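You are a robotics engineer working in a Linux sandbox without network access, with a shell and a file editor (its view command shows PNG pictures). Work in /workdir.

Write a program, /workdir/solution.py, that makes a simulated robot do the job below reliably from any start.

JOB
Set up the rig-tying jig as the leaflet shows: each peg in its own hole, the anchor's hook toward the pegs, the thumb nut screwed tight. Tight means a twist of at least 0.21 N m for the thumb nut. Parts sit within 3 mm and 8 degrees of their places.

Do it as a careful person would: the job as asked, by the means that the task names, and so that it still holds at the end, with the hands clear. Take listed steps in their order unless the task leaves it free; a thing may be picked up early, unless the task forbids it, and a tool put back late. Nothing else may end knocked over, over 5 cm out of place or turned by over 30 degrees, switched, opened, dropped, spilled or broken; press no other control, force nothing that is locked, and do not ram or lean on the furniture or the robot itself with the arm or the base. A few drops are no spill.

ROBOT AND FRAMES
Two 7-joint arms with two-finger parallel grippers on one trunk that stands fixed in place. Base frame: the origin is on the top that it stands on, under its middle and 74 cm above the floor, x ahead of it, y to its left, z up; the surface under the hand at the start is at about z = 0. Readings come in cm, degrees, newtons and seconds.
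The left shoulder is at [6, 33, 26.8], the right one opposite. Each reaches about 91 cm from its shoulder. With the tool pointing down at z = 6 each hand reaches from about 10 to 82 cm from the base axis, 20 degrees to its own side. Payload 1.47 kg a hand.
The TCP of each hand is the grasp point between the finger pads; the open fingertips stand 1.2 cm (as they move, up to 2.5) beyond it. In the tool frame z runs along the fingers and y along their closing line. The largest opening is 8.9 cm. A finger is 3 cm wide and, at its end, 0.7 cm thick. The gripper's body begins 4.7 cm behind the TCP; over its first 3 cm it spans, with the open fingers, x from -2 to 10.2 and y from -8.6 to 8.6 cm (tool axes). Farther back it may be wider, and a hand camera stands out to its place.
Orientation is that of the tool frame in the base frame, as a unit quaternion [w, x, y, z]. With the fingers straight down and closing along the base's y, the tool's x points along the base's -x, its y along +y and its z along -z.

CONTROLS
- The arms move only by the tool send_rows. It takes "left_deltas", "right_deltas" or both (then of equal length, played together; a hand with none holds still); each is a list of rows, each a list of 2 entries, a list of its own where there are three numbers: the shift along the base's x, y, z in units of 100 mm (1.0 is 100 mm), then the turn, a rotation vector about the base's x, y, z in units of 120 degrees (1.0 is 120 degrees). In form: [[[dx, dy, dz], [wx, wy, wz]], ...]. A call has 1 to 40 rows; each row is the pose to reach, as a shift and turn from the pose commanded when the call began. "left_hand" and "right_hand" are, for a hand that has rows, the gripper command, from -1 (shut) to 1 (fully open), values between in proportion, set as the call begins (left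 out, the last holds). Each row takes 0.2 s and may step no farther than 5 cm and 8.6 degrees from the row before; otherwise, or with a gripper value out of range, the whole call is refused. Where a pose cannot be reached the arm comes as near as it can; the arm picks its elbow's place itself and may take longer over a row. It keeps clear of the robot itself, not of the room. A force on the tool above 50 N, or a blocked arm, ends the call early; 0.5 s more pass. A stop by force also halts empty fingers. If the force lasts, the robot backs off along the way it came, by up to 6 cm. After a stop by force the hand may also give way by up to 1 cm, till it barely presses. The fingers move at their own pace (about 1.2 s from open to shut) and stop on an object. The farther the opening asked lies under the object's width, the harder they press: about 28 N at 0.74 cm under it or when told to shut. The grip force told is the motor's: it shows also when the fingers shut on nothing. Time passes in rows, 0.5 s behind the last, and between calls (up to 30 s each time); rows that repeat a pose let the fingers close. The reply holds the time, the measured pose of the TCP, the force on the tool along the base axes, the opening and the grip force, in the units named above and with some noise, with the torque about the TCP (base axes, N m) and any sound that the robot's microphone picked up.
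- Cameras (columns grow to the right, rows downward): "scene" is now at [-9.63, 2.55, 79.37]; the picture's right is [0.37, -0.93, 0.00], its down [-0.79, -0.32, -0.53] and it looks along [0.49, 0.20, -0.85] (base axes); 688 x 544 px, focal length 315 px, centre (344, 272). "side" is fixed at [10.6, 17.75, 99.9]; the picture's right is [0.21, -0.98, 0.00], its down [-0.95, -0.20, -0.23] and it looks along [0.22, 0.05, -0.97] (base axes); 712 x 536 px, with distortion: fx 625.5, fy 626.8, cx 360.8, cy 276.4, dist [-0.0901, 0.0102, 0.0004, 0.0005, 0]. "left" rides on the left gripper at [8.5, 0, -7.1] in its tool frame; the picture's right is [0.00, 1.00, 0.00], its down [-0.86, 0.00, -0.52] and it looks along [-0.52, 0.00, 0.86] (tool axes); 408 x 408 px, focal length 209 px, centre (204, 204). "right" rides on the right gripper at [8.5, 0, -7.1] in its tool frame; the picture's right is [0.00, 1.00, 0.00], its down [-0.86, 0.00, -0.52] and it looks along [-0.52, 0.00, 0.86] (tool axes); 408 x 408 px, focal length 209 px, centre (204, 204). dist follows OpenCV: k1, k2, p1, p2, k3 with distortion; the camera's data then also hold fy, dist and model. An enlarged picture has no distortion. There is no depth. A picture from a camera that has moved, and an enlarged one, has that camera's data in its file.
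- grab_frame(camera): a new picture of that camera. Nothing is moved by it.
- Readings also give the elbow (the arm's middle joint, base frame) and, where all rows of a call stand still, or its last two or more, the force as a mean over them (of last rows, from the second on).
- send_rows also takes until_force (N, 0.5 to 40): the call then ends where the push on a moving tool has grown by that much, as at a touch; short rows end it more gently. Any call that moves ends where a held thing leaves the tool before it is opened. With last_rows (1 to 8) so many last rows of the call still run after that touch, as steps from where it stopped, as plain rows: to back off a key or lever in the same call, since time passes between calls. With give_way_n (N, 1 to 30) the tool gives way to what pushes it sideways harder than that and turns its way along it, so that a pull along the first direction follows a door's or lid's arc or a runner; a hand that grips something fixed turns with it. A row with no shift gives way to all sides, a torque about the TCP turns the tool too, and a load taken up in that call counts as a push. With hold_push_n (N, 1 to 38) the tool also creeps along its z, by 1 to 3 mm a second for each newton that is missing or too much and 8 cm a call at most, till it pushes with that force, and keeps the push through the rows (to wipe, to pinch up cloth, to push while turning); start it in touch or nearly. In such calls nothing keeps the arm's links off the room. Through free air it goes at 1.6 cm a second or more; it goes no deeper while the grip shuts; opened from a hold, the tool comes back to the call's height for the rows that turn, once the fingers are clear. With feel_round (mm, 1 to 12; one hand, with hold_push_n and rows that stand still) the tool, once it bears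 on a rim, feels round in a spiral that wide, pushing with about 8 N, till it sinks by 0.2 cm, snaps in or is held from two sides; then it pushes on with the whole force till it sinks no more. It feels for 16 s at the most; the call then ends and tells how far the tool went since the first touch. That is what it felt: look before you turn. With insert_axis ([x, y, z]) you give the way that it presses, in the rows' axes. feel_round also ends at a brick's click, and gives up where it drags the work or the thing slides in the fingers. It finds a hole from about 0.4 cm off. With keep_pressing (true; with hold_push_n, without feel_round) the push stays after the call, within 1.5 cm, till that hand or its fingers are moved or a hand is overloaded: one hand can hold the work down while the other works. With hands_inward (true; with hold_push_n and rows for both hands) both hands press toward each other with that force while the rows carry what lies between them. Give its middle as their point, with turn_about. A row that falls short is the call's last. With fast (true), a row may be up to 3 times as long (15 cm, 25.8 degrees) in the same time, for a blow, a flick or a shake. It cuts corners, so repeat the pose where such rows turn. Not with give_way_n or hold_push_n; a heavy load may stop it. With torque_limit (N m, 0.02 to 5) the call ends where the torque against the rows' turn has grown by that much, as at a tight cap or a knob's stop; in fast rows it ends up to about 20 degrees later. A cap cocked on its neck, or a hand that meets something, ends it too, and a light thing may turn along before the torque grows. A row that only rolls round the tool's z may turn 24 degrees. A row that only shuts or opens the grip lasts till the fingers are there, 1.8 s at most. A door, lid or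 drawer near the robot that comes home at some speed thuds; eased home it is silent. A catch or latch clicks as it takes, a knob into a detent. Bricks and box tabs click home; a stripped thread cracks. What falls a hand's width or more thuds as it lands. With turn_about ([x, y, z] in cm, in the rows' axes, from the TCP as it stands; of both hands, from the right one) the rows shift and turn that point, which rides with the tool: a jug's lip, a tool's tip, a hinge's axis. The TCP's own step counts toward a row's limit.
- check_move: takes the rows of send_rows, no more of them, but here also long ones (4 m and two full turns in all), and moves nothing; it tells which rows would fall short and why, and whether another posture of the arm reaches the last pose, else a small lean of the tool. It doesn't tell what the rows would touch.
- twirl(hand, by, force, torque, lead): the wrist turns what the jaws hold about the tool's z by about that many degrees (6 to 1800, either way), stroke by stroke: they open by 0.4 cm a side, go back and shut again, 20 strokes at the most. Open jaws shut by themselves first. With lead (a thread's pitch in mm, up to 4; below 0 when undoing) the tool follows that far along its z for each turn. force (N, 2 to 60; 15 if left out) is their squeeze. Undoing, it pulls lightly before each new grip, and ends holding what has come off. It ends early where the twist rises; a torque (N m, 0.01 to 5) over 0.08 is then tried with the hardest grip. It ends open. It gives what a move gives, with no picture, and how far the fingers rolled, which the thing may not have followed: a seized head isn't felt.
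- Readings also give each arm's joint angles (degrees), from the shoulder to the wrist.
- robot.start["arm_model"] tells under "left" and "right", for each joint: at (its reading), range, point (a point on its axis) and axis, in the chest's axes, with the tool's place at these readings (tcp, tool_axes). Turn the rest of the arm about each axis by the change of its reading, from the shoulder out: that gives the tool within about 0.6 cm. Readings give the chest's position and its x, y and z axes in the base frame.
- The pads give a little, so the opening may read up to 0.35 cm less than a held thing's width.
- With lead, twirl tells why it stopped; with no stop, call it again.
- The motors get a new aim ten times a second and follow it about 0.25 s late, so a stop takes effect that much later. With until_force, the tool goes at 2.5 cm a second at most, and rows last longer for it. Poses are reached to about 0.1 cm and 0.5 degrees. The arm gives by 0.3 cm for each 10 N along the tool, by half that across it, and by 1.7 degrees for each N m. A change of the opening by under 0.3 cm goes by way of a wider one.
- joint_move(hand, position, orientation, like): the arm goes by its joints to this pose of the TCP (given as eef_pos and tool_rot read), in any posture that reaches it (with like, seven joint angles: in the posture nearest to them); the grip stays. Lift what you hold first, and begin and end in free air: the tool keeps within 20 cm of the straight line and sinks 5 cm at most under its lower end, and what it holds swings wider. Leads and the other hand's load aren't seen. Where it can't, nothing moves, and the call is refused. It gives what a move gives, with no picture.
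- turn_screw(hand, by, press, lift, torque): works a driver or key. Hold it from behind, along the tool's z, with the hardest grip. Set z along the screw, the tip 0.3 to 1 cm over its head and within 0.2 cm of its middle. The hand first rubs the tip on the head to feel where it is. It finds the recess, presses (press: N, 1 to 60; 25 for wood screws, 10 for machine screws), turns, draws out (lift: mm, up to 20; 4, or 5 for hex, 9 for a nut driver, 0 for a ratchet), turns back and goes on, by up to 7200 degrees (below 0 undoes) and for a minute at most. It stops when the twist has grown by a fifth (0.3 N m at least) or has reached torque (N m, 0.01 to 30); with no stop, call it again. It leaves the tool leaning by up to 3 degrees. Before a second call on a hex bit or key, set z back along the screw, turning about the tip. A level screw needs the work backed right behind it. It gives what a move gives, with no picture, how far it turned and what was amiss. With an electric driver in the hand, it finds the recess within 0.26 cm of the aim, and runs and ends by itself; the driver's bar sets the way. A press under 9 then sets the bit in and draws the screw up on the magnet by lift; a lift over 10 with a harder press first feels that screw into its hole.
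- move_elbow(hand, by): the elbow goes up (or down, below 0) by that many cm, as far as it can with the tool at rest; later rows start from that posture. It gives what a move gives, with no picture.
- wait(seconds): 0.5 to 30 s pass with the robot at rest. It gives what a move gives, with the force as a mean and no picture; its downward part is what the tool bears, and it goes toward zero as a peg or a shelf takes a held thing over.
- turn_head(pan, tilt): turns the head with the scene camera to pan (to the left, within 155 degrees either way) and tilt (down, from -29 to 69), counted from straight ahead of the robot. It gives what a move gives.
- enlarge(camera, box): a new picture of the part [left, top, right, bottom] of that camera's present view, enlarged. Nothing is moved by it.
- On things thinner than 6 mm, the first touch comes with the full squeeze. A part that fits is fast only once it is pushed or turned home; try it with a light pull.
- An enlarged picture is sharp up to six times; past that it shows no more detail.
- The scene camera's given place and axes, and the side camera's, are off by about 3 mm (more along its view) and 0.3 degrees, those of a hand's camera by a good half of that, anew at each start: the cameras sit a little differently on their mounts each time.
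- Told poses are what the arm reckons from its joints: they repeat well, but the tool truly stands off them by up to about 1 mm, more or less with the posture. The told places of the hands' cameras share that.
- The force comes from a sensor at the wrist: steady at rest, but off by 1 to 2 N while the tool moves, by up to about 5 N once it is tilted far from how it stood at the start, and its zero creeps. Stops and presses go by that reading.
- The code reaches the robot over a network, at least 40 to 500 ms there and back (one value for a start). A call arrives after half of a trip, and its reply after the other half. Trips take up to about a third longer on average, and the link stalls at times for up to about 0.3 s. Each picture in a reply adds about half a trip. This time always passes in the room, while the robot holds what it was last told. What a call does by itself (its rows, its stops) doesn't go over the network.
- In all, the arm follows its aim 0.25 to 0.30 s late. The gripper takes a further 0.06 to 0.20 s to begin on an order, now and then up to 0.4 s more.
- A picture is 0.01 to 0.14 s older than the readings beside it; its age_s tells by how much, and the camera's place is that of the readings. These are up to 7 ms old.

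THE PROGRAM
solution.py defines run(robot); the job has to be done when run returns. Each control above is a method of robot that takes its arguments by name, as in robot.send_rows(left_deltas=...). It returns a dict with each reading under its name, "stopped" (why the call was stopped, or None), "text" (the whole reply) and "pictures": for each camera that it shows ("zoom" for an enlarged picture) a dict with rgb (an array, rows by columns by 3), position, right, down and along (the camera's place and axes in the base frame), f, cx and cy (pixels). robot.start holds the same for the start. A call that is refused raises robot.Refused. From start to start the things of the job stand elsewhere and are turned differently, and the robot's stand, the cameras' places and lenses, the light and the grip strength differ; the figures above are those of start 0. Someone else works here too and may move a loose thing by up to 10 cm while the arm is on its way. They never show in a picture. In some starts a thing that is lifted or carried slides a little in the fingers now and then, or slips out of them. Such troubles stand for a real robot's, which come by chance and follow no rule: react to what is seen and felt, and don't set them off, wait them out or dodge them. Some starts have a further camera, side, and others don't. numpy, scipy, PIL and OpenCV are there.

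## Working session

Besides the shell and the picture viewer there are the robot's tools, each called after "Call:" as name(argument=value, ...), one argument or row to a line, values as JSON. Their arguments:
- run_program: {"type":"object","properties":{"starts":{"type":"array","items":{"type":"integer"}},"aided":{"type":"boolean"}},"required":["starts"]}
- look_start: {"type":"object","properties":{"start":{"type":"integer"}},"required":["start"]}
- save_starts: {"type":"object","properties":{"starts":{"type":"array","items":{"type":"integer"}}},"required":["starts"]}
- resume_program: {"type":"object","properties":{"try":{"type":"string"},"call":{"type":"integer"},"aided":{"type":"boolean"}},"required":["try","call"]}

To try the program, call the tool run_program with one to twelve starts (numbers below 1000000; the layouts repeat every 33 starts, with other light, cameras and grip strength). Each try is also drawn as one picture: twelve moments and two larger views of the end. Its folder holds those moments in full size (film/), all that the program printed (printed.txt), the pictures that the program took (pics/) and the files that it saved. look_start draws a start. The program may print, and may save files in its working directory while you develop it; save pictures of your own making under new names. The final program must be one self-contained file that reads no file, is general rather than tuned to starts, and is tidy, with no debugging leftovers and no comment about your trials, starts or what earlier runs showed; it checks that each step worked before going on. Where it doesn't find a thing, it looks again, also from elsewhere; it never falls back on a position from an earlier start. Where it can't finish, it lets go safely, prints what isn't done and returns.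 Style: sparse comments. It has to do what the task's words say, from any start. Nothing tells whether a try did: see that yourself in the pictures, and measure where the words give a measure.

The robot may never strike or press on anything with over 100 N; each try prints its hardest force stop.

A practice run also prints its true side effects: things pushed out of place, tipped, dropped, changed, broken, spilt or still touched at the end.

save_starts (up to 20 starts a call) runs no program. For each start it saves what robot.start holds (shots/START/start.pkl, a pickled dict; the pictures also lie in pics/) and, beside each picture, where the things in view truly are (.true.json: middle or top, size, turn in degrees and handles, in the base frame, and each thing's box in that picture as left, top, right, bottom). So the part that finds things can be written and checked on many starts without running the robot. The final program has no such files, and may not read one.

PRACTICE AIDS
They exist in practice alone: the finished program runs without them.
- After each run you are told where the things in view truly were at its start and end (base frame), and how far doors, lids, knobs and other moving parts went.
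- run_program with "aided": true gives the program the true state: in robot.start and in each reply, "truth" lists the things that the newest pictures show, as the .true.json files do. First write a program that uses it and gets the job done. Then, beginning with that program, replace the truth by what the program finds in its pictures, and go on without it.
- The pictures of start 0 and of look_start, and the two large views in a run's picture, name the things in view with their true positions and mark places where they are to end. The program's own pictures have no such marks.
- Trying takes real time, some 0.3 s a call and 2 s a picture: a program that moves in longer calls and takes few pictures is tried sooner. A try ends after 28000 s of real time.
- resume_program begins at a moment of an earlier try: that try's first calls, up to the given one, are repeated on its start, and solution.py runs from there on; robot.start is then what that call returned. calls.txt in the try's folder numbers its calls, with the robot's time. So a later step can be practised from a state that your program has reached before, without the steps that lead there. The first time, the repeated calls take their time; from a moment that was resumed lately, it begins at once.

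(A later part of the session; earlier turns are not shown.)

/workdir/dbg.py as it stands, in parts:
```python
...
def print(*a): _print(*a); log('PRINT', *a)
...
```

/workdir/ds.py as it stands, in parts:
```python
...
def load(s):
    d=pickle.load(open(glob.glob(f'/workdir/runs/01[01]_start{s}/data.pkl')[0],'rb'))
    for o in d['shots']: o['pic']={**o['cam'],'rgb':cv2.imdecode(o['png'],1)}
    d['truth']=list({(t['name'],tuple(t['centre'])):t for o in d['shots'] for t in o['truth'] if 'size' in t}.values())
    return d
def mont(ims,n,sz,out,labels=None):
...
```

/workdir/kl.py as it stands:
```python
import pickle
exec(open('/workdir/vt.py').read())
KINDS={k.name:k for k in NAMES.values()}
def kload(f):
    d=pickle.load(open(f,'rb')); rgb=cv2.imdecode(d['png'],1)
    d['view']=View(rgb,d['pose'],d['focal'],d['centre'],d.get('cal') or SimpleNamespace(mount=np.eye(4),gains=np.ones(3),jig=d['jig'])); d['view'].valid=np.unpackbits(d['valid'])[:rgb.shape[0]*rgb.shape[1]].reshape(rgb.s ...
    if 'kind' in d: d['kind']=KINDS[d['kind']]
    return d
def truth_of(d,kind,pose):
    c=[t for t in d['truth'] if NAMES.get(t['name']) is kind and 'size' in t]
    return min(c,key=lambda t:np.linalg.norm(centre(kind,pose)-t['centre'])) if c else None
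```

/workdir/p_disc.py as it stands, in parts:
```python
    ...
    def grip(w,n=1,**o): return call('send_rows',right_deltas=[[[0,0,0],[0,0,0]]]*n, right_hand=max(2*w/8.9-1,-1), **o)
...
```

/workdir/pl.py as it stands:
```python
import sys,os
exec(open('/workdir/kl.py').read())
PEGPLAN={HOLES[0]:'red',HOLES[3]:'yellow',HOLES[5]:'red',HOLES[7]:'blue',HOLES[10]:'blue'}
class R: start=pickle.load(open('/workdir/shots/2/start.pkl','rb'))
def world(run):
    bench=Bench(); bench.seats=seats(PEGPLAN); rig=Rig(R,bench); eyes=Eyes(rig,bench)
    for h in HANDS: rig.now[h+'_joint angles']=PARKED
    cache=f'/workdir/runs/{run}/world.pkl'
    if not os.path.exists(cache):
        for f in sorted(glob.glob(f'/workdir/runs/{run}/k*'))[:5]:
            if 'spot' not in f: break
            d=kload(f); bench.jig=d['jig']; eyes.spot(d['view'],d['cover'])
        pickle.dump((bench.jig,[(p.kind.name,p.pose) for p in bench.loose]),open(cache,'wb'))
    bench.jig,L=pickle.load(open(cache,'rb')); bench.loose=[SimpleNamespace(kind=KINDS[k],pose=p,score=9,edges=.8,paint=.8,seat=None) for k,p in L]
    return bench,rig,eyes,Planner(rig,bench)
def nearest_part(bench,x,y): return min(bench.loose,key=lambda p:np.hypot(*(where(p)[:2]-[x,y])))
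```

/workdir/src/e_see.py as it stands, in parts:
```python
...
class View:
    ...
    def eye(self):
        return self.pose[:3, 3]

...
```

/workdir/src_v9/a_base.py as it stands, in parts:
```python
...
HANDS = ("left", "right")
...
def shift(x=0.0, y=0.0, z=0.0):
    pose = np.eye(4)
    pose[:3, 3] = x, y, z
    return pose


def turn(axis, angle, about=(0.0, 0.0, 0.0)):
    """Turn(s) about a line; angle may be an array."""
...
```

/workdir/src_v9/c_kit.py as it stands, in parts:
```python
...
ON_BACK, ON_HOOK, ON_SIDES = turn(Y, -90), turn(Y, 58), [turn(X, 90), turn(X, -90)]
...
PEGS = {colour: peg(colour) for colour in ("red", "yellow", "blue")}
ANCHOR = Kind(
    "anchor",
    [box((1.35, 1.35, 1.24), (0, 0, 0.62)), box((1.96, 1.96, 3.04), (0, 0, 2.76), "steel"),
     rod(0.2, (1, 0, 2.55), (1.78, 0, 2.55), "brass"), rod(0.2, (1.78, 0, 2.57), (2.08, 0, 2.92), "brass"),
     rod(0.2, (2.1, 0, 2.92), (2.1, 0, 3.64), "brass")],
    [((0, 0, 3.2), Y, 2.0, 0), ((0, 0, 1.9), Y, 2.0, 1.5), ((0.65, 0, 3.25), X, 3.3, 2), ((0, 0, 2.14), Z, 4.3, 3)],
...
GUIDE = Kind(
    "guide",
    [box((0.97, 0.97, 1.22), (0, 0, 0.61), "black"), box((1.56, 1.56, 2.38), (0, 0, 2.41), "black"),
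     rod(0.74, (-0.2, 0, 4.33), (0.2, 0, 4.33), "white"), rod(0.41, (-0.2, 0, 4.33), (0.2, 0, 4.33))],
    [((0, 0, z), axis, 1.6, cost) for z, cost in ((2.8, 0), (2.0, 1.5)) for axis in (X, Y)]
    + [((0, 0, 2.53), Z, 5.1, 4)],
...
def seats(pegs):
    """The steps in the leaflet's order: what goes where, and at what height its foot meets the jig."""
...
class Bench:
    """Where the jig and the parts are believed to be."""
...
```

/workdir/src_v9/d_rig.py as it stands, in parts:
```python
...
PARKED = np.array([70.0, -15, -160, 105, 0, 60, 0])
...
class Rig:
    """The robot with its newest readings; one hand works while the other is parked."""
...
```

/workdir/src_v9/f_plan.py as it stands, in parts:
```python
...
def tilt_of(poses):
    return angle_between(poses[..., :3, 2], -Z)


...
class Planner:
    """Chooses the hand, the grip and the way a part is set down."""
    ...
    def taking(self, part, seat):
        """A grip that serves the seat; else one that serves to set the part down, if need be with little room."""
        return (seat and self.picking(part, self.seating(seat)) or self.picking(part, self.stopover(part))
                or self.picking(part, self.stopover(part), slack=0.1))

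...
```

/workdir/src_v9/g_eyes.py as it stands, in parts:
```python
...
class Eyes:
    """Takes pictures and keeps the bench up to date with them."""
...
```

Call:
run_program(
  starts=[32,53,132,133,134,135,136,137,138,139,140,141],
)

```text
start 32: the program ran to its end; ended at 888 s after 390 calls; force stops 0; side effects: none; picture: runs/039_start32/film.png
truly, at the start (base frame, cm): red peg middle [16.9, 16.1, 0.7], turned 89.0 degrees; blue peg middle [43.9, 4.8, 3.5], turned -166.0 degrees; yellow peg middle [44.4, 14.9, 3.5], turned -158.0 degrees; blue peg middle [46.7, 23.4, 3.5], turned -174.0 degrees; red peg middle [38.9, 22.2, 3.5], turned 17.0 degrees; hook anchor middle [39.3, 32.5, 3.4], turned -136.0 degrees; line guide middle [15.4, 25.3, 2.6], turned 24.0 degrees; felt pad middle [24.7, -20.5, 2.3], turned -90.0 degrees; leader spool middle [17.4, -21.9, 1.8], turned 143.0 degrees; brake disc middle [42.2, -4.0, 2.2], turned -90.0 degrees; thumb nut middle [49.8, -9.5, 2.0], turned 161.0 degrees; green peg middle [29.7, 32.0, 3.6], turned -90.0 degrees; jig leaflet middle [62.7, 3.0, 13.3], turned -90.0 degrees; jig base middle [30.2, 3.0, 4.2], turned -90.0 degrees; jig kit board middle [35.2, 3.0, 1.3], turned -90.0 degrees; yellow reel cloth middle [62.4, 33.4, 1.4], its own corners [[54.8, 42.9, 0.1], [53.9, 26.5, 0.1], [68.3, 25.3, 0.1], [69.6, 43.9, 0.1]], 37% lying open
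truly, at the end (base frame, cm): red peg middle [33.0, -2.9, 4.2], turned 87.0 degrees; blue peg middle [27.4, 11.4, 4.2], turned -150.0 degrees; yellow peg middle [33.0, 4.3, 4.2], turned -144.0 degrees; blue peg middle [27.4, 0.7, 4.2], turned 170.0 degrees; red peg middle [33.0, 15.0, 4.2], turned -28.0 degrees; hook anchor middle [30.2, 18.2, 4.1], turned -90.0 degrees; line guide middle [30.2, -6.6, 4.5], turned 90.0 degrees; felt pad middle [30.2, -11.5, 3.3], turned -122.0 degrees; leader spool middle [30.1, -11.5, 4.6], turned -170.0 degrees; brake disc middle [30.2, -11.6, 5.8], turned -91.0 degrees; thumb nut middle [30.1, -11.6, 6.7], turned 101.0 degrees; red boot sock middle [17.7, 54.4, 0.5], its own corners (two of the hem, then the upper outer ends) [[35.8, 50.0, 0.8], [18.4, 62.8, 0.3], [-1.6, 52.8, 0.3], [2.0, 46.5, 1.2]], the middle of its top edge [20.5, 53.3, 0.6], 100% lying open; red boot sock middle [17.7, 48.1, 0.3], its own corners (two of the hem, then the upper outer ends) [[35.8, 43.7, 0.6], [18.3, 56.5, 0.1], [-1.7, 46.6, 0.2], [2.0, 40.0, 0.6]], the middle of its top edge [20.5, 46.9, 0.2], 100% lying open
The jig is set up.

start 53: the program ran to its end; ended at 904 s after 449 calls; force stops 0; side effects: none; picture: runs/039_start53/film.png
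truly, at the start (base frame, cm): red peg middle [28.5, 22.6, 2.8], turned 62.0 degrees; blue peg middle [34.0, 18.5, 3.5], turned -2.0 degrees; yellow peg middle [37.3, 5.6, 3.5], turned 160.0 degrees; blue peg middle [44.1, 7.6, 3.5], turned -153.0 degrees; red peg middle [39.4, 14.4, 3.5], turned -3.0 degrees; hook anchor middle [8.9, 6.7, 1.0], turned 128.0 degrees; line guide middle [45.8, 11.8, 3.8], turned -171.0 degrees; felt pad middle [19.7, -20.5, 2.3], turned -90.0 degrees; leader spool middle [37.9, -25.4, 2.3], turned 5.0 degrees; brake disc middle [37.2, -4.0, 2.2], turned -90.0 degrees; thumb nut middle [13.2, -23.3, 1.0], turned 75.0 degrees; jig leaflet middle [57.7, 3.0, 13.3], turned -90.0 degrees; jig kit board middle [30.2, 3.0, 1.3], turned -90.0 degrees; jig base middle [25.2, 3.0, 4.2], turned -90.0 degrees; green peg middle [24.7, 32.0, 3.6], turned -90.0 degrees; yellow reel cloth middle [57.4, 33.5, 1.4], its own corners [[49.8, 42.9, 0.1], [48.9, 26.5, 0.1], [63.3, 25.3, 0.1], [64.6, 43.9, 0.1]], 37% lying open
truly, at the end (base frame, cm): red peg middle [28.5, 22.6, 2.8], turned 62.0 degrees; blue peg middle [34.0, 18.5, 3.5], turned -2.0 degrees; yellow peg middle [37.3, 5.6, 3.5], turned 160.0 degrees; blue peg middle [44.1, 7.6, 3.5], turned -153.0 degrees; red peg middle [39.4, 14.4, 3.5], turned -3.0 degrees; hook anchor middle [42.8, 1.6, 2.2], turned 20.0 degrees; line guide middle [45.8, 11.8, 3.8], turned -171.0 degrees; felt pad middle [19.7, -20.5, 2.3], turned -90.0 degrees; leader spool middle [37.9, -25.4, 2.3], turned 5.0 degrees; brake disc middle [37.2, -4.0, 2.2], turned -90.0 degrees; thumb nut middle [13.2, -23.3, 1.0], turned 75.0 degrees; red boot sock middle [12.7, 54.4, 0.5], its own corners (two of the hem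, then the upper outer ends) [[30.7, 50.1, 0.8], [13.3, 62.8, 0.3], [-6.6, 52.8, 0.3], [-3.0, 46.5, 1.2]], the middle of its top edge [15.5, 53.3, 0.6], 100% lying open; red boot sock middle [12.7, 48.1, 0.3], its own corners (two of the hem, then the upper outer ends) [[30.8, 43.8, 0.6], [13.3, 56.5, 0.1], [-6.8, 46.6, 0.2], [-3.0, 40.0, 0.6]], the middle of its top edge [15.5, 47.0, 0.2], 100% lying open
Trying again: the fingers did not close well on the anchor.
Stopped because the anchor could not be fitted. Not done: anchor, guide, red peg, blue peg, yellow peg, blue peg, red peg, felt pad, spool, brake disc, thumb nut.

start 132: the program ran to its end; ended at 1007 s after 395 calls; force stops 0; side effects: none; picture: runs/039_start132/film.png
truly, at the start (base frame, cm): red peg middle [39.2, 32.4, 3.5], turned -93.0 degrees; blue peg middle [33.1, 59.3, 0.7], turned 13.0 degrees; yellow peg middle [45.5, 24.4, 3.5], turned -34.0 degrees; blue peg middle [47.0, 30.1, 3.5], turned 82.0 degrees; red peg middle [15.6, 50.0, 2.3], turned -99.0 degrees; hook anchor middle [20.3, 26.1, 3.4], turned 83.0 degrees; line guide middle [50.7, 23.6, 3.8], turned -15.0 degrees; felt pad middle [24.7, -0.5, 2.3], turned -90.0 degrees; leader spool middle [35.4, -2.2, 2.3], turned 28.0 degrees; brake disc middle [42.2, 16.0, 2.2], turned -90.0 degrees; thumb nut middle [49.5, 19.0, 2.0], turned 40.0 degrees; jig base middle [30.2, 23.0, 4.2], turned -90.0 degrees; green peg middle [29.7, 52.0, 3.6], turned -90.0 degrees; jig kit board middle [35.2, 23.0, 1.3], turned -90.0 degrees; jig leaflet middle [62.7, 23.0, 13.3], turned -90.0 degrees; yellow reel cloth middle [62.3, 53.5, 1.4], its own corners [[54.8, 62.9, 0.1], [53.9, 46.5, 0.1], [68.3, 45.3, 0.1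], [69.6, 63.9, 0.1]], 37% lying open
truly, at the end (base frame, cm): red peg middle [33.0, 35.0, 4.2], turned -96.0 degrees; blue peg middle [27.4, 20.6, 4.2], turned 81.0 degrees; yellow peg middle [33.0, 24.2, 4.2], turned 13.0 degrees; blue peg middle [27.4, 31.4, 4.2], turned -145.0 degrees; red peg middle [32.9, 17.0, 4.2], turned 97.0 degrees; hook anchor middle [30.2, 38.2, 4.1], turned -91.0 degrees; line guide middle [30.2, 13.4, 4.5], turned -90.0 degrees; felt pad middle [30.2, 8.4, 3.3], turned -14.0 degrees; leader spool middle [30.2, 8.4, 4.6], turned 58.0 degrees; brake disc middle [30.1, 8.4, 5.8], turned -91.0 degrees; thumb nut middle [30.1, 8.4, 6.7], turned 5.0 degrees; red boot sock middle [17.7, 74.4, 0.5], its own corners (two of the hem, then the upper outer ends) [[35.7, 70.1, 0.8], [18.3, 82.8, 0.3], [-1.7, 72.8, 0.3], [2.0, 66.5, 1.2]], the middle of its top edge [20.5, 73.3, 0.6], 100% lying open; red boot sock middle [17.7, 68.1, 0.3], its own corners (two of the hem, then the upper outer ends) [[35.8, 63.8, 0.6], [18.3, 76.5, 0.1], [-1.8, 66.6, 0.2], [2.0, 60.0, 0.6]], the middle of its top edge [20.5, 67.0, 0.2], 100% lying open; green peg middle [29.7, 52.0, 3.6], turned -90.0 degrees
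The jig is set up.

start 133: the program ran to its end; ended at 794 s after 357 calls; force stops 0; side effects: none; picture: runs/039_start133/film.png
truly, at the start (base frame, cm): red peg middle [38.3, 9.4, 3.5], turned 36.0 degrees; blue peg middle [43.1, 27.6, 3.5], turned -102.0 degrees; yellow peg middle [19.7, 30.3, 3.5], turned -103.0 degrees; blue peg middle [39.1, 40.1, 2.3], turned -35.0 degrees; red peg middle [44.9, 8.0, 3.5], turned 125.0 degrees; hook anchor middle [20.1, 17.3, 3.4], turned -28.0 degrees; line guide middle [23.5, 35.5, 3.8], turned 17.0 degrees; felt pad middle [24.7, -20.5, 2.3], turned -90.0 degrees; leader spool middle [45.9, 1.9, 2.3], turned -8.0 degrees; brake disc middle [42.2, -4.0, 2.2], turned -90.0 degrees; thumb nut middle [31.2, -27.5, 2.0], turned -92.0 degrees; jig leaflet middle [62.7, 3.0, 13.3], turned -90.0 degrees; jig base middle [30.2, 3.0, 4.2], turned -90.0 degrees; jig kit board middle [35.2, 3.0, 1.3], turned -90.0 degrees; yellow reel cloth middle [62.4, 33.4, 1.4], its own corners [[54.8, 42.9, 0.1], [53.9, 26.5, 0.1], [68.3, 25.3, 0.1], [69.6, 43.9, 0.1]], 37% lying open; green peg middle [29.7, 32.0, 3.6], turned -90.0 degrees
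truly, at the end (base frame, cm): red peg middle [33.0, 15.1, 4.2], turned 7.0 degrees; blue peg middle [27.4, 11.5, 4.2], turned -90.0 degrees; yellow peg middle [32.9, 4.2, 4.2], turned -16.0 degrees; blue peg middle [27.4, 0.6, 4.2], turned -128.0 degrees; red peg middle [32.9, -3.0, 4.2], turned 81.0 degrees; hook anchor middle [30.2, 18.2, 4.1], turned -90.0 degrees; line guide middle [30.2, -6.6, 4.5], turned -90.0 degrees; felt pad middle [30.2, -11.6, 3.3], turned -64.0 degrees; leader spool middle [30.1, -11.6, 4.6], turned -39.0 degrees; brake disc middle [30.1, -11.6, 5.8], turned -118.0 degrees; thumb nut middle [30.2, -11.6, 6.7], turned -177.0 degrees; red boot sock middle [17.7, 54.4, 0.5], its own corners (two of the hem, then the upper outer ends) [[35.8, 50.0, 0.8], [18.4, 62.8, 0.3], [-1.6, 52.8, 0.3], [2.0, 46.5, 1.2]], the middle of its top edge [20.5, 53.3, 0.6], 100% lying open; red boot sock middle [17.7, 48.1, 0.3], its own corners (two of the hem, then the upper outer ends) [[35.8, 43.7, 0.6], [18.3, 56.5, 0.1], [-1.7, 46.6, 0.2], [2.0, 40.0, 0.6]], the middle of its top edge [20.5, 46.9, 0.2], 100% lying open
The jig is set up.

start 134: the program ran to its end; ended at 1316 s after 559 calls; force stops 0; side effects: none; picture: runs/039_start134/film.png
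truly, at the start (base frame, cm): red peg middle [17.5, 49.3, 0.7], turned 179.0 degrees; blue peg middle [47.9, 46.0, 3.5], turned -55.0 degrees; yellow peg middle [16.9, 38.6, 0.7], turned -104.0 degrees; blue peg middle [36.2, 57.7, 2.3], turned -107.0 degrees; red peg middle [15.7, 16.9, 2.3], turned 19.0 degrees; hook anchor middle [43.3, 34.2, 3.4], turned -136.0 degrees; line guide middle [16.8, 54.7, 0.8], turned -159.0 degrees; felt pad middle [24.7, -0.5, 2.3], turned -90.0 degrees; leader spool middle [18.1, 24.4, 2.0], turned 83.0 degrees; brake disc middle [42.2, 16.0, 2.2], turned -90.0 degrees; thumb nut middle [48.0, 3.3, 2.0], turned 158.0 degrees; red boot sock middle [17.7, 74.4, 0.5], its own corners (two of the hem, then the upper outer ends) [[35.8, 70.0, 0.8], [18.4, 82.8, 0.3], [-1.6, 72.8, 0.3], [2.0, 66.5, 1.2]], the middle of its top edge [20.5, 73.3, 0.6], 100% lying open; red boot sock middle [17.7, 68.1, 0.3], its own corners (two of the hem, then the upper outer ends) [[35.8, 63.7, 0.6], [18.3, 76.5, 0.1], [-1.7, 66.6, 0.2], [2.0, 60.0, 0.6]], the middle of its top edge [20.5, 66.9, 0.2], 100% lying open; jig leaflet middle [62.7, 21.7, 13.3], turned -91.0 degrees; jig base middle [30.2, 23.0, 4.2], turned -90.0 degrees; jig kit board middle [35.2, 23.0, 1.3], turned -90.0 degrees
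truly, at the end (base frame, cm): red peg middle [33.0, 17.0, 4.2], turned -153.0 degrees; blue peg middle [27.4, 31.4, 4.2], turned -103.0 degrees; yellow peg middle [33.0, 24.2, 4.2], turned -89.0 degrees; blue peg middle [27.3, 20.6, 4.2], turned 71.0 degrees; red peg middle [33.0, 35.0, 4.2], turned 134.0 degrees; hook anchor middle [30.2, 38.1, 4.1], turned -89.0 degrees; line guide middle [30.1, 13.4, 4.5], turned 90.0 degrees; felt pad middle [30.1, 8.4, 3.3], turned -121.0 degrees; leader spool middle [30.1, 8.5, 4.6], turned 158.0 degrees; brake disc middle [30.2, 8.3, 5.8], turned -53.0 degrees; thumb nut middle [30.2, 8.4, 6.7], turned 164.0 degrees; red boot sock middle [17.7, 74.4, 0.5], its own corners (two of the hem, then the upper outer ends) [[35.8, 70.0, 0.8], [18.4, 82.8, 0.3], [-1.6, 72.8, 0.3], [2.0, 66.5, 1.2]], the middle of its top edge [20.5, 73.3, 0.6], 100% lying open; red boot sock middle [17.7, 68.1, 0.3], its own corners (two of the hem, then the upper outer ends) [[35.8, 63.7, 0.6], [18.3, 76.5, 0.1], [-1.7, 66.6, 0.2], [2.0, 60.0, 0.6]], the middle of its top edge [20.5, 66.9, 0.2], 100% lying open; green peg middle [29.7, 52.0, 3.6], turned -90.0 degrees
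Trying again: the fingers did not close well on the guide.
Trying again: the red peg is not where it was.
The jig is set up.

start 135: the program ran to its end; ended at 904 s after 402 calls; force stops 0; side effects: none; picture: runs/039_start135/film.png
truly, at the start (base frame, cm): red peg middle [17.2, 20.4, 2.3], turned 105.0 degrees; blue peg middle [42.6, 17.3, 3.5], turned -173.0 degrees; yellow peg middle [20.7, 28.8, 3.5], turned -36.0 degrees; blue peg middle [38.7, 15.7, 3.5], turned 24.0 degrees; red peg middle [48.0, 29.9, 3.5], turned -19.0 degrees; hook anchor middle [49.7, 3.2, 3.4], turned -98.0 degrees; line guide middle [14.4, 13.9, 2.6], turned 150.0 degrees; felt pad middle [24.7, -10.5, 2.3], turned -90.0 degrees; leader spool middle [38.5, -20.6, 2.3], turned -75.0 degrees; brake disc middle [42.2, 6.0, 2.2], turned -90.0 degrees; thumb nut middle [39.4, -4.5, 2.0], turned -61.0 degrees; jig leaflet middle [62.7, 13.0, 13.3], turned -90.0 degrees; green peg middle [29.7, 42.0, 3.6], turned -90.0 degrees; jig kit board middle [35.2, 13.0, 1.3], turned -90.0 degrees; jig base middle [30.2, 13.0, 4.2], turned -90.0 degrees; yellow reel cloth middle [62.4, 43.4, 1.4], its own corners [[54.8, 52.9, 0.1], [53.9, 36.5, 0.1], [68.3, 35.3, 0.1], [69.6, 53.9, 0.1]], 37% lying open
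truly, at the end (base frame, cm): red peg middle [32.9, 7.0, 4.2], turned 131.0 degrees; blue peg middle [27.4, 10.6, 4.2], turned -160.0 degrees; yellow peg middle [33.0, 14.2, 4.2], turned -52.0 degrees; blue peg middle [27.4, 21.5, 4.2], turned 40.0 degrees; red peg middle [33.0, 25.0, 4.2], turned -95.0 degrees; hook anchor middle [30.2, 28.2, 4.1], turned -90.0 degrees; line guide middle [30.2, 3.4, 4.5], turned 90.0 degrees; felt pad middle [30.2, -1.6, 3.3], turned -46.0 degrees; leader spool middle [30.2, -1.6, 4.6], turned -124.0 degrees; brake disc middle [30.2, -1.6, 5.8], turned -88.0 degrees; thumb nut middle [30.1, -1.6, 6.7], turned -89.0 degrees; red boot sock middle [17.7, 64.4, 0.5], its own corners (two of the hem, then the upper outer ends) [[35.8, 60.0, 0.8], [18.4, 72.8, 0.3], [-1.6, 62.8, 0.3], [2.0, 56.5, 1.2]], the middle of its top edge [20.5, 63.3, 0.6], 100% lying open; red boot sock middle [17.7, 58.1, 0.3], its own corners (two of the hem, then the upper outer ends) [[35.8, 53.7, 0.6], [18.3, 66.5, 0.1], [-1.7, 56.6, 0.2], [2.0, 50.0, 0.6]], the middle of its top edge [20.5, 56.9, 0.2], 100% lying open
Trying again: the fingers did not close well on the thumb nut.
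The jig is set up.

start 136: the program ran to its end; ended at 895 s after 398 calls; force stops 0; side effects: none; picture: runs/039_start136/film.png
truly, at the start (base frame, cm): red peg middle [23.8, 33.1, 3.5], turned 12.0 degrees; blue peg middle [39.0, 31.2, 3.5], turned -158.0 degrees; yellow peg middle [17.6, 48.0, 2.3], turned -42.0 degrees; blue peg middle [39.6, 9.7, 3.5], turned 165.0 degrees; red peg middle [38.8, 42.6, 3.5], turned 74.0 degrees; hook anchor middle [44.5, 36.7, 3.4], turned -142.0 degrees; line guide middle [47.2, 24.2, 3.8], turned 33.0 degrees; felt pad middle [24.7, -10.5, 2.3], turned -90.0 degrees; leader spool middle [44.3, -14.4, 2.3], turned -127.0 degrees; brake disc middle [42.2, 6.0, 2.2], turned -90.0 degrees; thumb nut middle [20.5, 5.6, 2.0], turned 42.0 degrees; green peg middle [29.7, 42.0, 3.6], turned -90.0 degrees; jig base middle [30.2, 13.0, 4.2], turned -90.0 degrees; jig kit board middle [35.2, 13.0, 1.3], turned -90.0 degrees; jig leaflet middle [63.0, 13.2, 13.3], turned -89.0 degrees; yellow reel cloth middle [62.3, 43.5, 1.4], its own corners [[54.8, 52.9, 0.1], [53.9, 36.5, 0.1], [68.3, 35.3, 0.1], [69.6, 53.9, 0.1]], 37% lying open
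truly, at the end (base frame, cm): red peg middle [33.0, 25.0, 4.2], turned 51.0 degrees; blue peg middle [27.4, 21.5, 4.2], turned -100.0 degrees; yellow peg middle [33.0, 14.2, 4.2], turned 97.0 degrees; blue peg middle [27.4, 10.6, 4.2], turned 150.0 degrees; red peg middle [33.0, 7.0, 4.2], turned -32.0 degrees; hook anchor middle [30.2, 28.2, 4.1], turned -90.0 degrees; line guide middle [30.2, 3.4, 4.5], turned -90.0 degrees; felt pad middle [30.2, -1.6, 3.3], turned -47.0 degrees; leader spool middle [30.1, -1.7, 4.6], turned -111.0 degrees; brake disc middle [30.1, -1.5, 5.8], turned -123.0 degrees; thumb nut middle [30.2, -1.6, 6.7], turned 17.0 degrees; red boot sock middle [17.7, 64.4, 0.5], its own corners (two of the hem, then the upper outer ends) [[35.7, 60.1, 0.8], [18.3, 72.8, 0.3], [-1.6, 62.8, 0.3], [2.0, 56.5, 1.2]], the middle of its top edge [20.5, 63.3, 0.6], 100% lying open; red boot sock middle [17.7, 58.1, 0.3], its own corners (two of the hem, then the upper outer ends) [[35.8, 53.8, 0.6], [18.3, 66.5, 0.1], [-1.8, 56.6, 0.2], [2.0, 50.0, 0.6]], the middle of its top edge [20.5, 57.0, 0.2], 100% lying open
The jig is set up.

start 137: the program ran to its end; ended at 791 s after 367 calls; force stops 0; side effects: none; picture: runs/039_start137/film.png
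truly, at the start (base frame, cm): red peg middle [16.9, 9.5, 2.3], turned 124.0 degrees; blue peg middle [39.7, 26.3, 3.5], turned 99.0 degrees; yellow peg middle [18.6, 31.6, 2.3], turned 121.0 degrees; blue peg middle [45.4, 10.6, 3.5], turned 82.0 degrees; red peg middle [39.4, 3.5, 3.5], turned -122.0 degrees; hook anchor middle [27.4, 40.5, 1.7], turned -122.0 degrees; line guide middle [49.2, 16.7, 3.8], turned 125.0 degrees; felt pad middle [24.7, -20.5, 2.3], turned -90.0 degrees; leader spool middle [16.6, -11.0, 1.7], turned -118.0 degrees; brake disc middle [42.2, -4.0, 2.2], turned -90.0 degrees; thumb nut middle [47.3, -13.8, 2.0], turned -31.0 degrees; jig leaflet middle [62.6, 2.2, 13.3], turned -90.0 degrees; jig base middle [30.2, 3.0, 4.2], turned -90.0 degrees; jig kit board middle [35.2, 3.0, 1.3], turned -90.0 degrees; green peg middle [29.7, 32.0, 3.6], turned -90.0 degrees
truly, at the end (base frame, cm): red peg middle [32.9, -2.9, 4.2], turned -161.0 degrees; blue peg middle [27.4, 0.6, 4.2], turned 85.0 degrees; yellow peg middle [33.0, 4.2, 4.2], turned 88.0 degrees; blue peg middle [27.4, 11.4, 4.2], turned 68.0 degrees; red peg middle [33.0, 15.0, 4.2], turned -76.0 degrees; hook anchor middle [30.2, 18.2, 4.1], turned -90.0 degrees; line guide middle [30.1, -6.5, 4.5], turned 90.0 degrees; felt pad middle [30.2, -11.5, 3.3], turned -32.0 degrees; leader spool middle [30.2, -11.5, 4.6], turned -73.0 degrees; brake disc middle [30.2, -11.5, 5.8], turned -122.0 degrees; thumb nut middle [30.2, -11.6, 6.7], turned -72.0 degrees; red boot sock middle [17.7, 54.4, 0.5], its own corners (two of the hem, then the upper outer ends) [[35.7, 50.1, 0.8], [18.3, 62.8, 0.3], [-1.6, 52.8, 0.3], [2.0, 46.5, 1.2]], the middle of its top edge [20.5, 53.3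, 0.6], 100% lying open; red boot sock middle [17.7, 48.1, 0.2], its own corners (two of the hem, then the upper outer ends) [[35.8, 43.7, 0.5], [18.3, 56.5, 0.1], [-1.8, 46.6, 0.2], [2.0, 40.0, 0.6]], the middle of its top edge [20.5, 47.0, 0.2], 100% lying open
The jig is set up.

start 138: the program ran to its end; ended at 784 s after 380 calls; force stops 0; side effects: none; picture: runs/039_start138/film.png
truly, at the start (base frame, cm): red peg middle [47.2, 10.3, 3.5], turned 56.0 degrees; blue peg middle [47.8, 29.8, 3.5], turned -47.0 degrees; yellow peg middle [39.2, 10.7, 3.5], turned 16.0 degrees; blue peg middle [20.8, 6.0, 3.5], turned 149.0 degrees; red peg middle [19.7, 1.1, 3.5], turned -57.0 degrees; hook anchor middle [47.2, 23.5, 3.4], turned 65.0 degrees; line guide middle [48.2, -17.1, 3.8], turned -128.0 degrees; felt pad middle [24.7, -20.5, 2.3], turned -90.0 degrees; leader spool middle [41.9, 5.4, 2.3], turned 89.0 degrees; brake disc middle [42.2, -4.0, 2.2], turned -90.0 degrees; thumb nut middle [49.4, -11.0, 2.0], turned -63.0 degrees; jig base middle [30.2, 3.0, 4.2], turned -90.0 degrees; jig kit board middle [35.2, 3.0, 1.3], turned -90.0 degrees; green peg middle [29.7, 32.0, 3.6], turned -90.0 degrees; jig leaflet middle [62.7, 3.0, 13.3], turned -90.0 degrees
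truly, at the end (base frame, cm): red peg middle [33.0, 15.1, 4.2], turned 129.0 degrees; blue peg middle [27.4, 0.7, 4.2], turned -124.0 degrees; yellow peg middle [33.0, 4.3, 4.2], turned 16.0 degrees; blue peg middle [27.4, 11.5, 4.2], turned 146.0 degrees; red peg middle [33.0, -3.0, 4.2], turned -86.0 degrees; hook anchor middle [30.2, 18.2, 4.1], turned -90.0 degrees; line guide middle [30.2, -6.6, 4.5], turned -90.0 degrees; felt pad middle [30.1, -11.6, 3.3], turned -61.0 degrees; leader spool middle [30.2, -11.5, 4.6], turned 74.0 degrees; brake disc middle [30.2, -11.5, 5.8], turned -118.0 degrees; thumb nut middle [30.2, -11.5, 6.7], turned -114.0 degrees; red boot sock middle [17.7, 54.4, 0.5], its own corners (two of the hem, then the upper outer ends) [[35.7, 50.1, 0.8], [18.3, 62.8, 0.3], [-1.6, 52.8, 0.3], [2.0, 46.5, 1.2]], the middle of its top edge [20.5, 53.3, 0.6], 100% lying open; red boot sock middle [17.7, 48.1, 0.3], its own corners (two of the hem, then the upper outer ends) [[35.8, 43.8, 0.6], [18.3, 56.5, 0.1], [-1.8, 46.6, 0.2], [2.0, 40.0, 0.6]], the middle of its top edge [20.5, 47.0, 0.2], 100% lying open
The jig is set up.

start 139: the program ran to its end; ended at 1015 s after 436 calls; force stops 0; side effects: none; picture: runs/039_start139/film.png
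truly, at the start (base frame, cm): red peg middle [14.2, 12.3, 2.3], turned 92.0 degrees; blue peg middle [43.6, 46.5, 3.5], turned -98.0 degrees; yellow peg middle [19.3, 34.4, 3.5], turned 99.0 degrees; blue peg middle [21.4, 28.6, 3.5], turned 42.0 degrees; red peg middle [20.1, 12.3, 3.5], turned 64.0 degrees; hook anchor middle [15.8, 45.9, 2.2], turned 170.0 degrees; line guide middle [48.1, 28.7, 3.8], turned -156.0 degrees; felt pad middle [24.7, -10.5, 2.3], turned -90.0 degrees; leader spool middle [15.8, -9.4, 1.1], turned -166.0 degrees; brake disc middle [42.2, 6.0, 2.2], turned -90.0 degrees; thumb nut middle [31.9, -19.4, 2.0], turned 37.0 degrees; green peg middle [29.7, 42.0, 3.6], turned -90.0 degrees; jig leaflet middle [62.7, 13.0, 13.3], turned -90.0 degrees; jig base middle [30.2, 13.0, 4.2], turned -90.0 degrees; jig kit board middle [35.2, 13.0, 1.3], turned -90.0 degrees; yellow reel cloth middle [62.4, 43.4, 1.4], its own corners [[54.8, 52.9, 0.1], [53.9, 36.5, 0.1], [68.3, 35.3, 0.1], [69.6, 53.9, 0.1]], 37% lying open
truly, at the end (base frame, cm): red peg middle [33.0, 7.0, 4.2], turned 62.0 degrees; blue peg middle [27.4, 21.4, 4.2], turned 92.0 degrees; yellow peg middle [33.0, 14.1, 4.2], turned 150.0 degrees; blue peg middle [27.3, 10.6, 4.2], turned -43.0 degrees; red peg middle [33.0, 25.0, 4.2], turned -28.0 degrees; hook anchor middle [30.2, 28.1, 4.1], turned -89.0 degrees; line guide middle [30.1, 3.4, 4.5], turned 90.0 degrees; felt pad middle [30.2, -1.6, 3.3], turned -89.0 degrees; leader spool middle [30.1, -1.6, 4.6], turned -152.0 degrees; brake disc middle [30.1, -1.6, 5.8], turned -116.0 degrees; thumb nut middle [30.2, -1.6, 6.7], turned 11.0 degrees; red boot sock middle [17.7, 64.4, 0.5], its own corners (two of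 the hem, then the upper outer ends) [[35.8, 60.0, 0.8], [18.4, 72.8, 0.3], [-1.6, 62.8, 0.3], [2.0, 56.5, 1.2]], the middle of its top edge [20.5, 63.3, 0.6], 100% lying open; red boot sock middle [17.7, 58.1, 0.3], its own corners (two of the hem, then the upper outer ends) [[35.8, 53.7, 0.6], [18.3, 66.5, 0.1], [-1.7, 56.6, 0.2], [2.0, 50.0, 0.6]], the middle of its top edge [20.5, 56.9, 0.2], 100% lying open
Trying again: the blue peg slipped out of the fingers.
The jig is set up.

start 140: the program ran to its end; ended at 937 s after 379 calls; force stops 0; side effects: none; picture: runs/039_start140/film.png
truly, at the start (base frame, cm): red peg middle [15.6, 21.1, 2.3], turned 58.0 degrees; blue peg middle [32.3, 36.7, 3.5], turned -36.0 degrees; yellow peg middle [47.4, 18.5, 3.5], turned -38.0 degrees; blue peg middle [47.4, 24.8, 3.5], turned -145.0 degrees; red peg middle [45.7, 21.7, 3.5], turned -32.0 degrees; hook anchor middle [37.0, 40.7, 1.0], turned 40.0 degrees; line guide middle [41.8, 13.3, 3.8], turned -105.0 degrees; felt pad middle [24.7, -20.5, 2.3], turned -90.0 degrees; leader spool middle [30.7, -29.6, 2.3], turned -40.0 degrees; brake disc middle [42.2, -4.0, 2.2], turned -90.0 degrees; thumb nut middle [42.9, -18.9, 2.0], turned 60.0 degrees; jig leaflet middle [62.7, 3.1, 13.3], turned -90.0 degrees; green peg middle [29.7, 32.0, 3.6], turned -90.0 degrees; jig base middle [30.2, 3.0, 4.2], turned -90.0 degrees; jig kit board middle [35.2, 3.0, 1.3], turned -90.0 degrees; yellow reel cloth middle [62.4, 33.5, 1.4], its own corners [[54.8, 42.9, 0.1], [53.9, 26.5, 0.1], [68.3, 25.3, 0.1], [69.6, 43.9, 0.1]], 37% lying open
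truly, at the end (base frame, cm): red peg middle [33.0, -3.0, 4.2], turned -21.0 degrees; blue peg middle [27.4, 0.6, 4.2], turned -140.0 degrees; yellow peg middle [33.0, 4.2, 4.2], turned -40.0 degrees; blue peg middle [27.4, 11.5, 4.2], turned -130.0 degrees; red peg middle [33.0, 15.0, 4.2], turned 28.0 degrees; hook anchor middle [30.2, 18.2, 4.1], turned -90.0 degrees; line guide middle [30.1, -6.5, 4.5], turned -90.0 degrees; felt pad middle [30.1, -11.6, 3.3], turned -95.0 degrees; leader spool middle [30.1, -11.6, 4.6], turned -42.0 degrees; brake disc middle [30.1, -11.6, 5.8], turned -119.0 degrees; thumb nut middle [30.2, -11.6, 6.7], turned 37.0 degrees; red boot sock middle [17.7, 54.4, 0.5], its own corners (two of the hem, then the upper outer ends) [[35.7, 50.1, 0.8], [18.3, 62.8, 0.3], [-1.6, 52.8, 0.3], [2.0, 46.5, 1.2]], the middle of its top edge [20.5, 53.3, 0.6], 100% lying open; red boot sock middle [17.7, 48.1, 0.3], its own corners (two of the hem, then the upper outer ends) [[35.8, 43.8, 0.6], [18.3, 56.5, 0.1], [-1.8, 46.6, 0.2], [2.0, 40.0, 0.6]], the middle of its top edge [20.5, 47.0, 0.2], 100% lying open
The jig is set up.

start 141: the program ran to its end; ended at 897 s after 426 calls; force stops 0; side effects: none; picture: runs/039_start141/film.png
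truly, at the start (base frame, cm): red peg middle [21.4, 24.0, 3.5], turned 93.0 degrees; blue peg middle [49.3, 26.6, 3.5], turned -42.0 degrees; yellow peg middle [41.6, 23.3, 3.5], turned -79.0 degrees; blue peg middle [44.3, 36.2, 3.5], turned 123.0 degrees; red peg middle [20.7, 10.7, 3.5], turned -58.0 degrees; hook anchor middle [18.3, 39.2, 2.2], turned -65.0 degrees; line guide middle [41.7, -15.6, 3.8], turned 65.0 degrees; felt pad middle [24.7, -20.5, 2.3], turned -90.0 degrees; leader spool middle [16.4, -24.8, 1.1], turned 66.0 degrees; brake disc middle [42.2, -4.0, 2.2], turned -90.0 degrees; thumb nut middle [15.0, -1.9, 0.8], turned 25.0 degrees; green peg middle [29.7, 32.0, 3.6], turned -90.0 degrees; jig kit board middle [35.2, 3.0, 1.3], turned -90.0 degrees; jig base middle [30.2, 3.0, 4.2], turned -90.0 degrees; jig leaflet middle [62.7, 3.0, 13.3], turned -90.0 degrees; yellow reel cloth middle [62.4, 33.5, 1.4], its own corners [[54.8, 42.9, 0.1], [53.9, 26.5, 0.1], [68.3, 25.3, 0.1], [69.6, 43.9, 0.1]], 37% lying open
truly, at the end (base frame, cm): red peg middle [33.0, -3.0, 4.2], turned 76.0 degrees; blue peg middle [27.4, 11.4, 4.2], turned -60.0 degrees; yellow peg middle [33.0, 4.2, 4.2], turned -129.0 degrees; blue peg middle [27.3, 0.6, 4.2], turned -5.0 degrees; red peg middle [33.0, 15.0, 4.2], turned -103.0 degrees; hook anchor middle [30.2, 18.2, 4.1], turned -90.0 degrees; line guide middle [30.1, -6.6, 4.5], turned 90.0 degrees; felt pad middle [30.1, -11.5, 3.3], turned -93.0 degrees; leader spool middle [30.2, -11.6, 4.6], turned 110.0 degrees; brake disc middle [30.1, -11.6, 5.8], turned -104.0 degrees; thumb nut middle [30.2, -11.6, 6.7], turned 16.0 degrees; red boot sock middle [17.7, 54.4, 0.5], its own corners (two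 of the hem, then the upper outer ends) [[35.7, 50.1, 0.8], [18.3, 62.8, 0.3], [-1.6, 52.8, 0.3], [2.0, 46.5, 1.2]], the middle of its top edge [20.5, 53.3, 0.6], 100% lying open; red boot sock middle [17.7, 48.1, 0.3], its own corners (two of the hem, then the upper outer ends) [[35.8, 43.8, 0.6], [18.3, 56.5, 0.1], [-1.8, 46.6, 0.2], [2.0, 40.0, 0.6]], the middle of its top edge [20.5, 47.0, 0.2], 100% lying open
The jig is set up.
```

View /workdir/runs/039_start53/film.png

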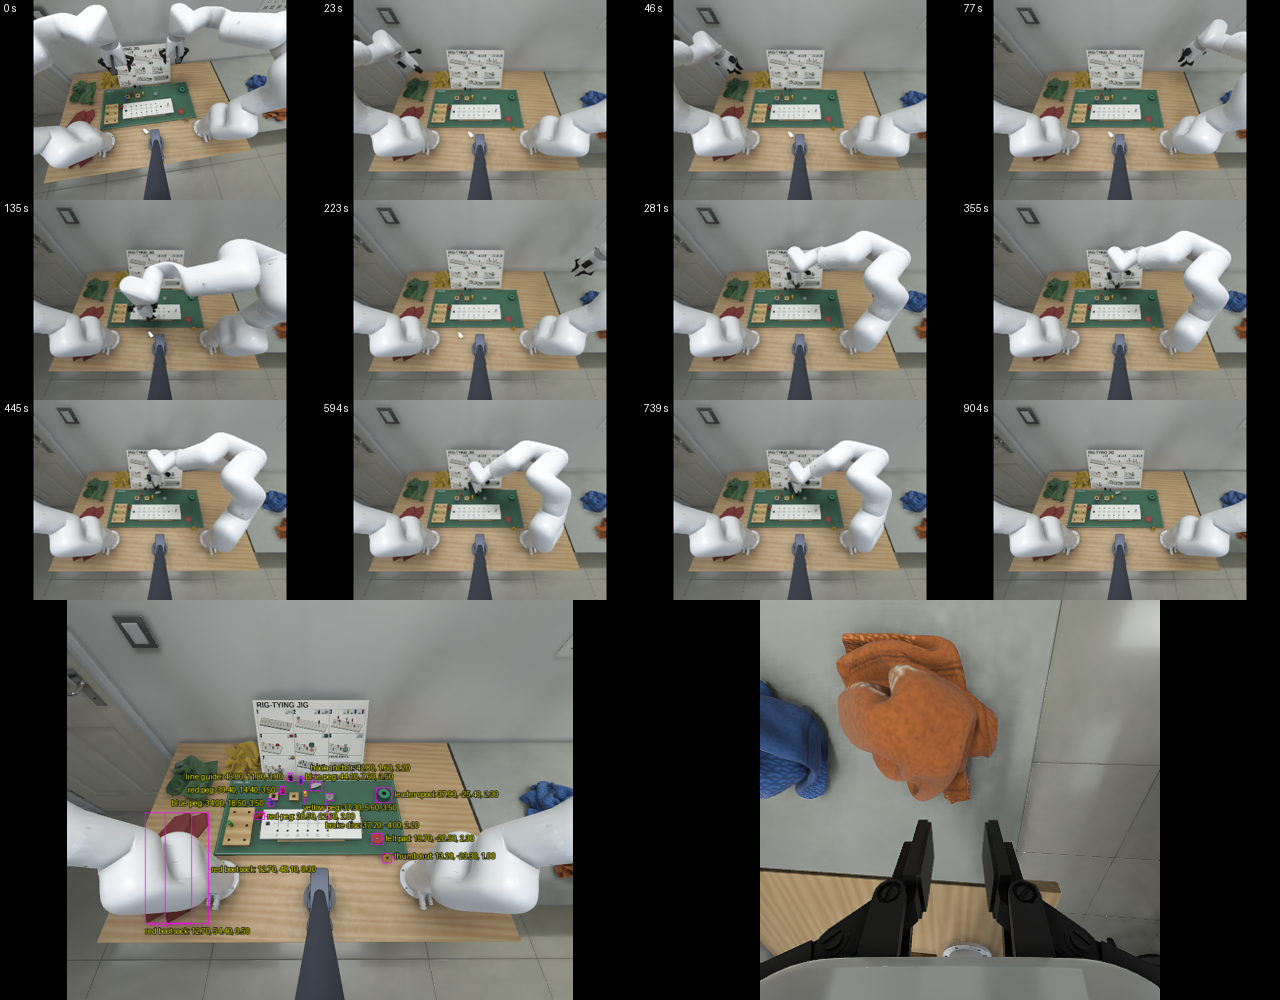

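```bash
cd /workdir && cat > t_pl53.py <<'E'
exec(open('/workdir/pl.py').read())
bench=Bench(); bench.seats=seats(PEGPLAN); rig=Rig(R,bench); eyes=Eyes(rig,bench); pl=Planner(rig,bench)
for h in HANDS: rig.now[h+'_joint angles']=PARKED
bench.jig=shift(25.2,3,0)@turn(Z,-90)
def mk(k,T,at):
    T=T.copy(); T[:3,3]=np.array(at)-T[:3,:3]@k.middle; return SimpleNamespace(kind=k,pose=T,score=9,edges=.8,paint=.8,seat=None)
peg_=mk(PEGS['red'],turn(Z,-73)@turn(Y,52),[28.43,22.5,2.8])
others=[mk(PEGS['blue'],np.eye(4),[34,18.5,3.43]),mk(PEGS['yellow'],np.eye(4),[37.3,5.6,3.43]),mk(PEGS['blue'],np.eye(4),[44.1,7.6,3.43]),mk(PEGS['red'],np.eye(4),[39.4,14.4,3.43]),mk(GUIDE,np.eye(4),[45.8,11.8,3.73])]
for name,T,z in (('upright',np.eye(4),3.34),('back',ON_BACK,2.18),('side',ON_SIDES[0],2.18),('side2',ON_SIDES[1],2.18)):
  for withpeg in (1,0):
    a=mk(ANCHOR,turn(Z,20)@T,[42.8,-12,z]); bench.loose=[a]+others+[peg_]*withpeg
    t0=time.time(); p=pl.taking(a,bench.seats[0])
    print(name,'peg',withpeg,p and (p.hand,round(p.cost,1),round(tilt_of(p.tool)),p.grip.width,bool(p.goal.seat)),'%.0fs'%(time.time()-t0),flush=True)
E
python t_pl53.py
```

```text
upright peg 1 ('right', np.float64(3.4), 0, 2.0, True) 2s
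upright peg 0 ('right', np.float64(2.6), 0, 2.0, True) 1s
back peg 1 ('left', np.float64(8.8), 60, 2.0, True) 1s
back peg 0 ('left', np.float64(8.8), 60, 2.0, True) 1s
side peg 1 ('right', np.float64(10.7), 30, 3.3, False) 3s
side peg 0 ('right', np.float64(10.7), 30, 3.3, False) 3s
side2 peg 1 ('right', np.float64(10.1), 60, 3.3, True) 1s
side2 peg 0 ('right', np.float64(10.1), 60, 3.3, True) 1s
```

```bash
cd /workdir && python - <<'E'
import cv2,ds,json,glob,numpy as np
ims=[];L=[]
fs=sorted(glob.glob('runs/039_start53/pics/*_zoom.json'),key=lambda s:int(s.split('/')[-1].split('_')[0]))
for f in fs:
    d=json.load(open(f)); n=int(f.split('/')[-1].split('_')[0])
    if d['position'][2]<50 and n>100:
        ims.append(cv2.imread(f[:-4]+'png')[...,::-1]);L.append(str(n))
        if len(ims)<=48: print(n,np.round(d['position'],1),round(d['f']))
print(len(ims))
ds.mont(ims[:48],8,200,'v/a.png',L[:48])
E
```

```text
106 [14.7 18.1 20.8] 820
113 [14.6 18.2  9.8] 496
115 [14.5 18.3 20.7] 502
117 [45.5 -5.4 20.7] 502
128 [45.4 -5.2 20.7] 776
133 [45.6 -5.2 10.9] 496
136 [45.6 -5.2 20.7] 496
138 [45.5 -5.3 20.6] 496
148 [45.4 -5.2 20.8] 776
155 [45.4 -5.2 11. ] 496
158 [45.5 -5.2 20.7] 496
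160 [45.2 -5.2 20.8] 496
170 [45.4 -5.2 20.7] 776
177 [45.3 -5.3 11. ] 496
179 [45.4 -5.3 20.8] 502
182 [45.4 -5.4 20.8] 502
192 [45.4 -5.2 20.7] 776
199 [45.5 -5.2 11. ] 496
201 [45.4 -5.3 20.8] 502
203 [45.3 -5.3 20.8] 502
213 [45.4 -5.2 20.8] 776
221 [45.4 -5.1 11. ] 496
223 [45.5 -5.1 20.7] 496
225 [45.3 -5.2 20.7] 496
235 [45.4 -5.2 20.8] 776
242 [45.4 -5.2 11. ] 496
244 [45.4 -5.2 20.7] 496
246 [45.4 -5.2 20.7] 496
256 [45.4 -5.2 20.8] 776
260 [45.4 -5.2 10.9] 496
262 [45.4 -5.2 20.7] 496
264 [45.3 -5.2 20.7] 496
274 [45.4 -5.2 20.8] 776
278 [45.4 -5.2 11. ] 496
281 [45.4 -5.2 20.7] 496
283 [45.4 -5.2 20.7] 496
292 [45.4 -5.2 20.7] 776
300 [45.6 -5.2 11. ] 496
302 [45.5 -5.2 20.8] 496
304 [45.4 -5.2 20.7] 496
313 [45.5 -5.2 20.8] 776
321 [45.4 -5.2 11. ] 496
323 [45.4 -5.3 20.8] 496
325 [45.3 -5.2 20.7] 496
334 [45.4 -5.2 20.8] 776
342 [45.4 -5.2 11. ] 502
344 [45.3 -5.2 20.8] 496
346 [45.3 -5.2 20.8] 496
76
```

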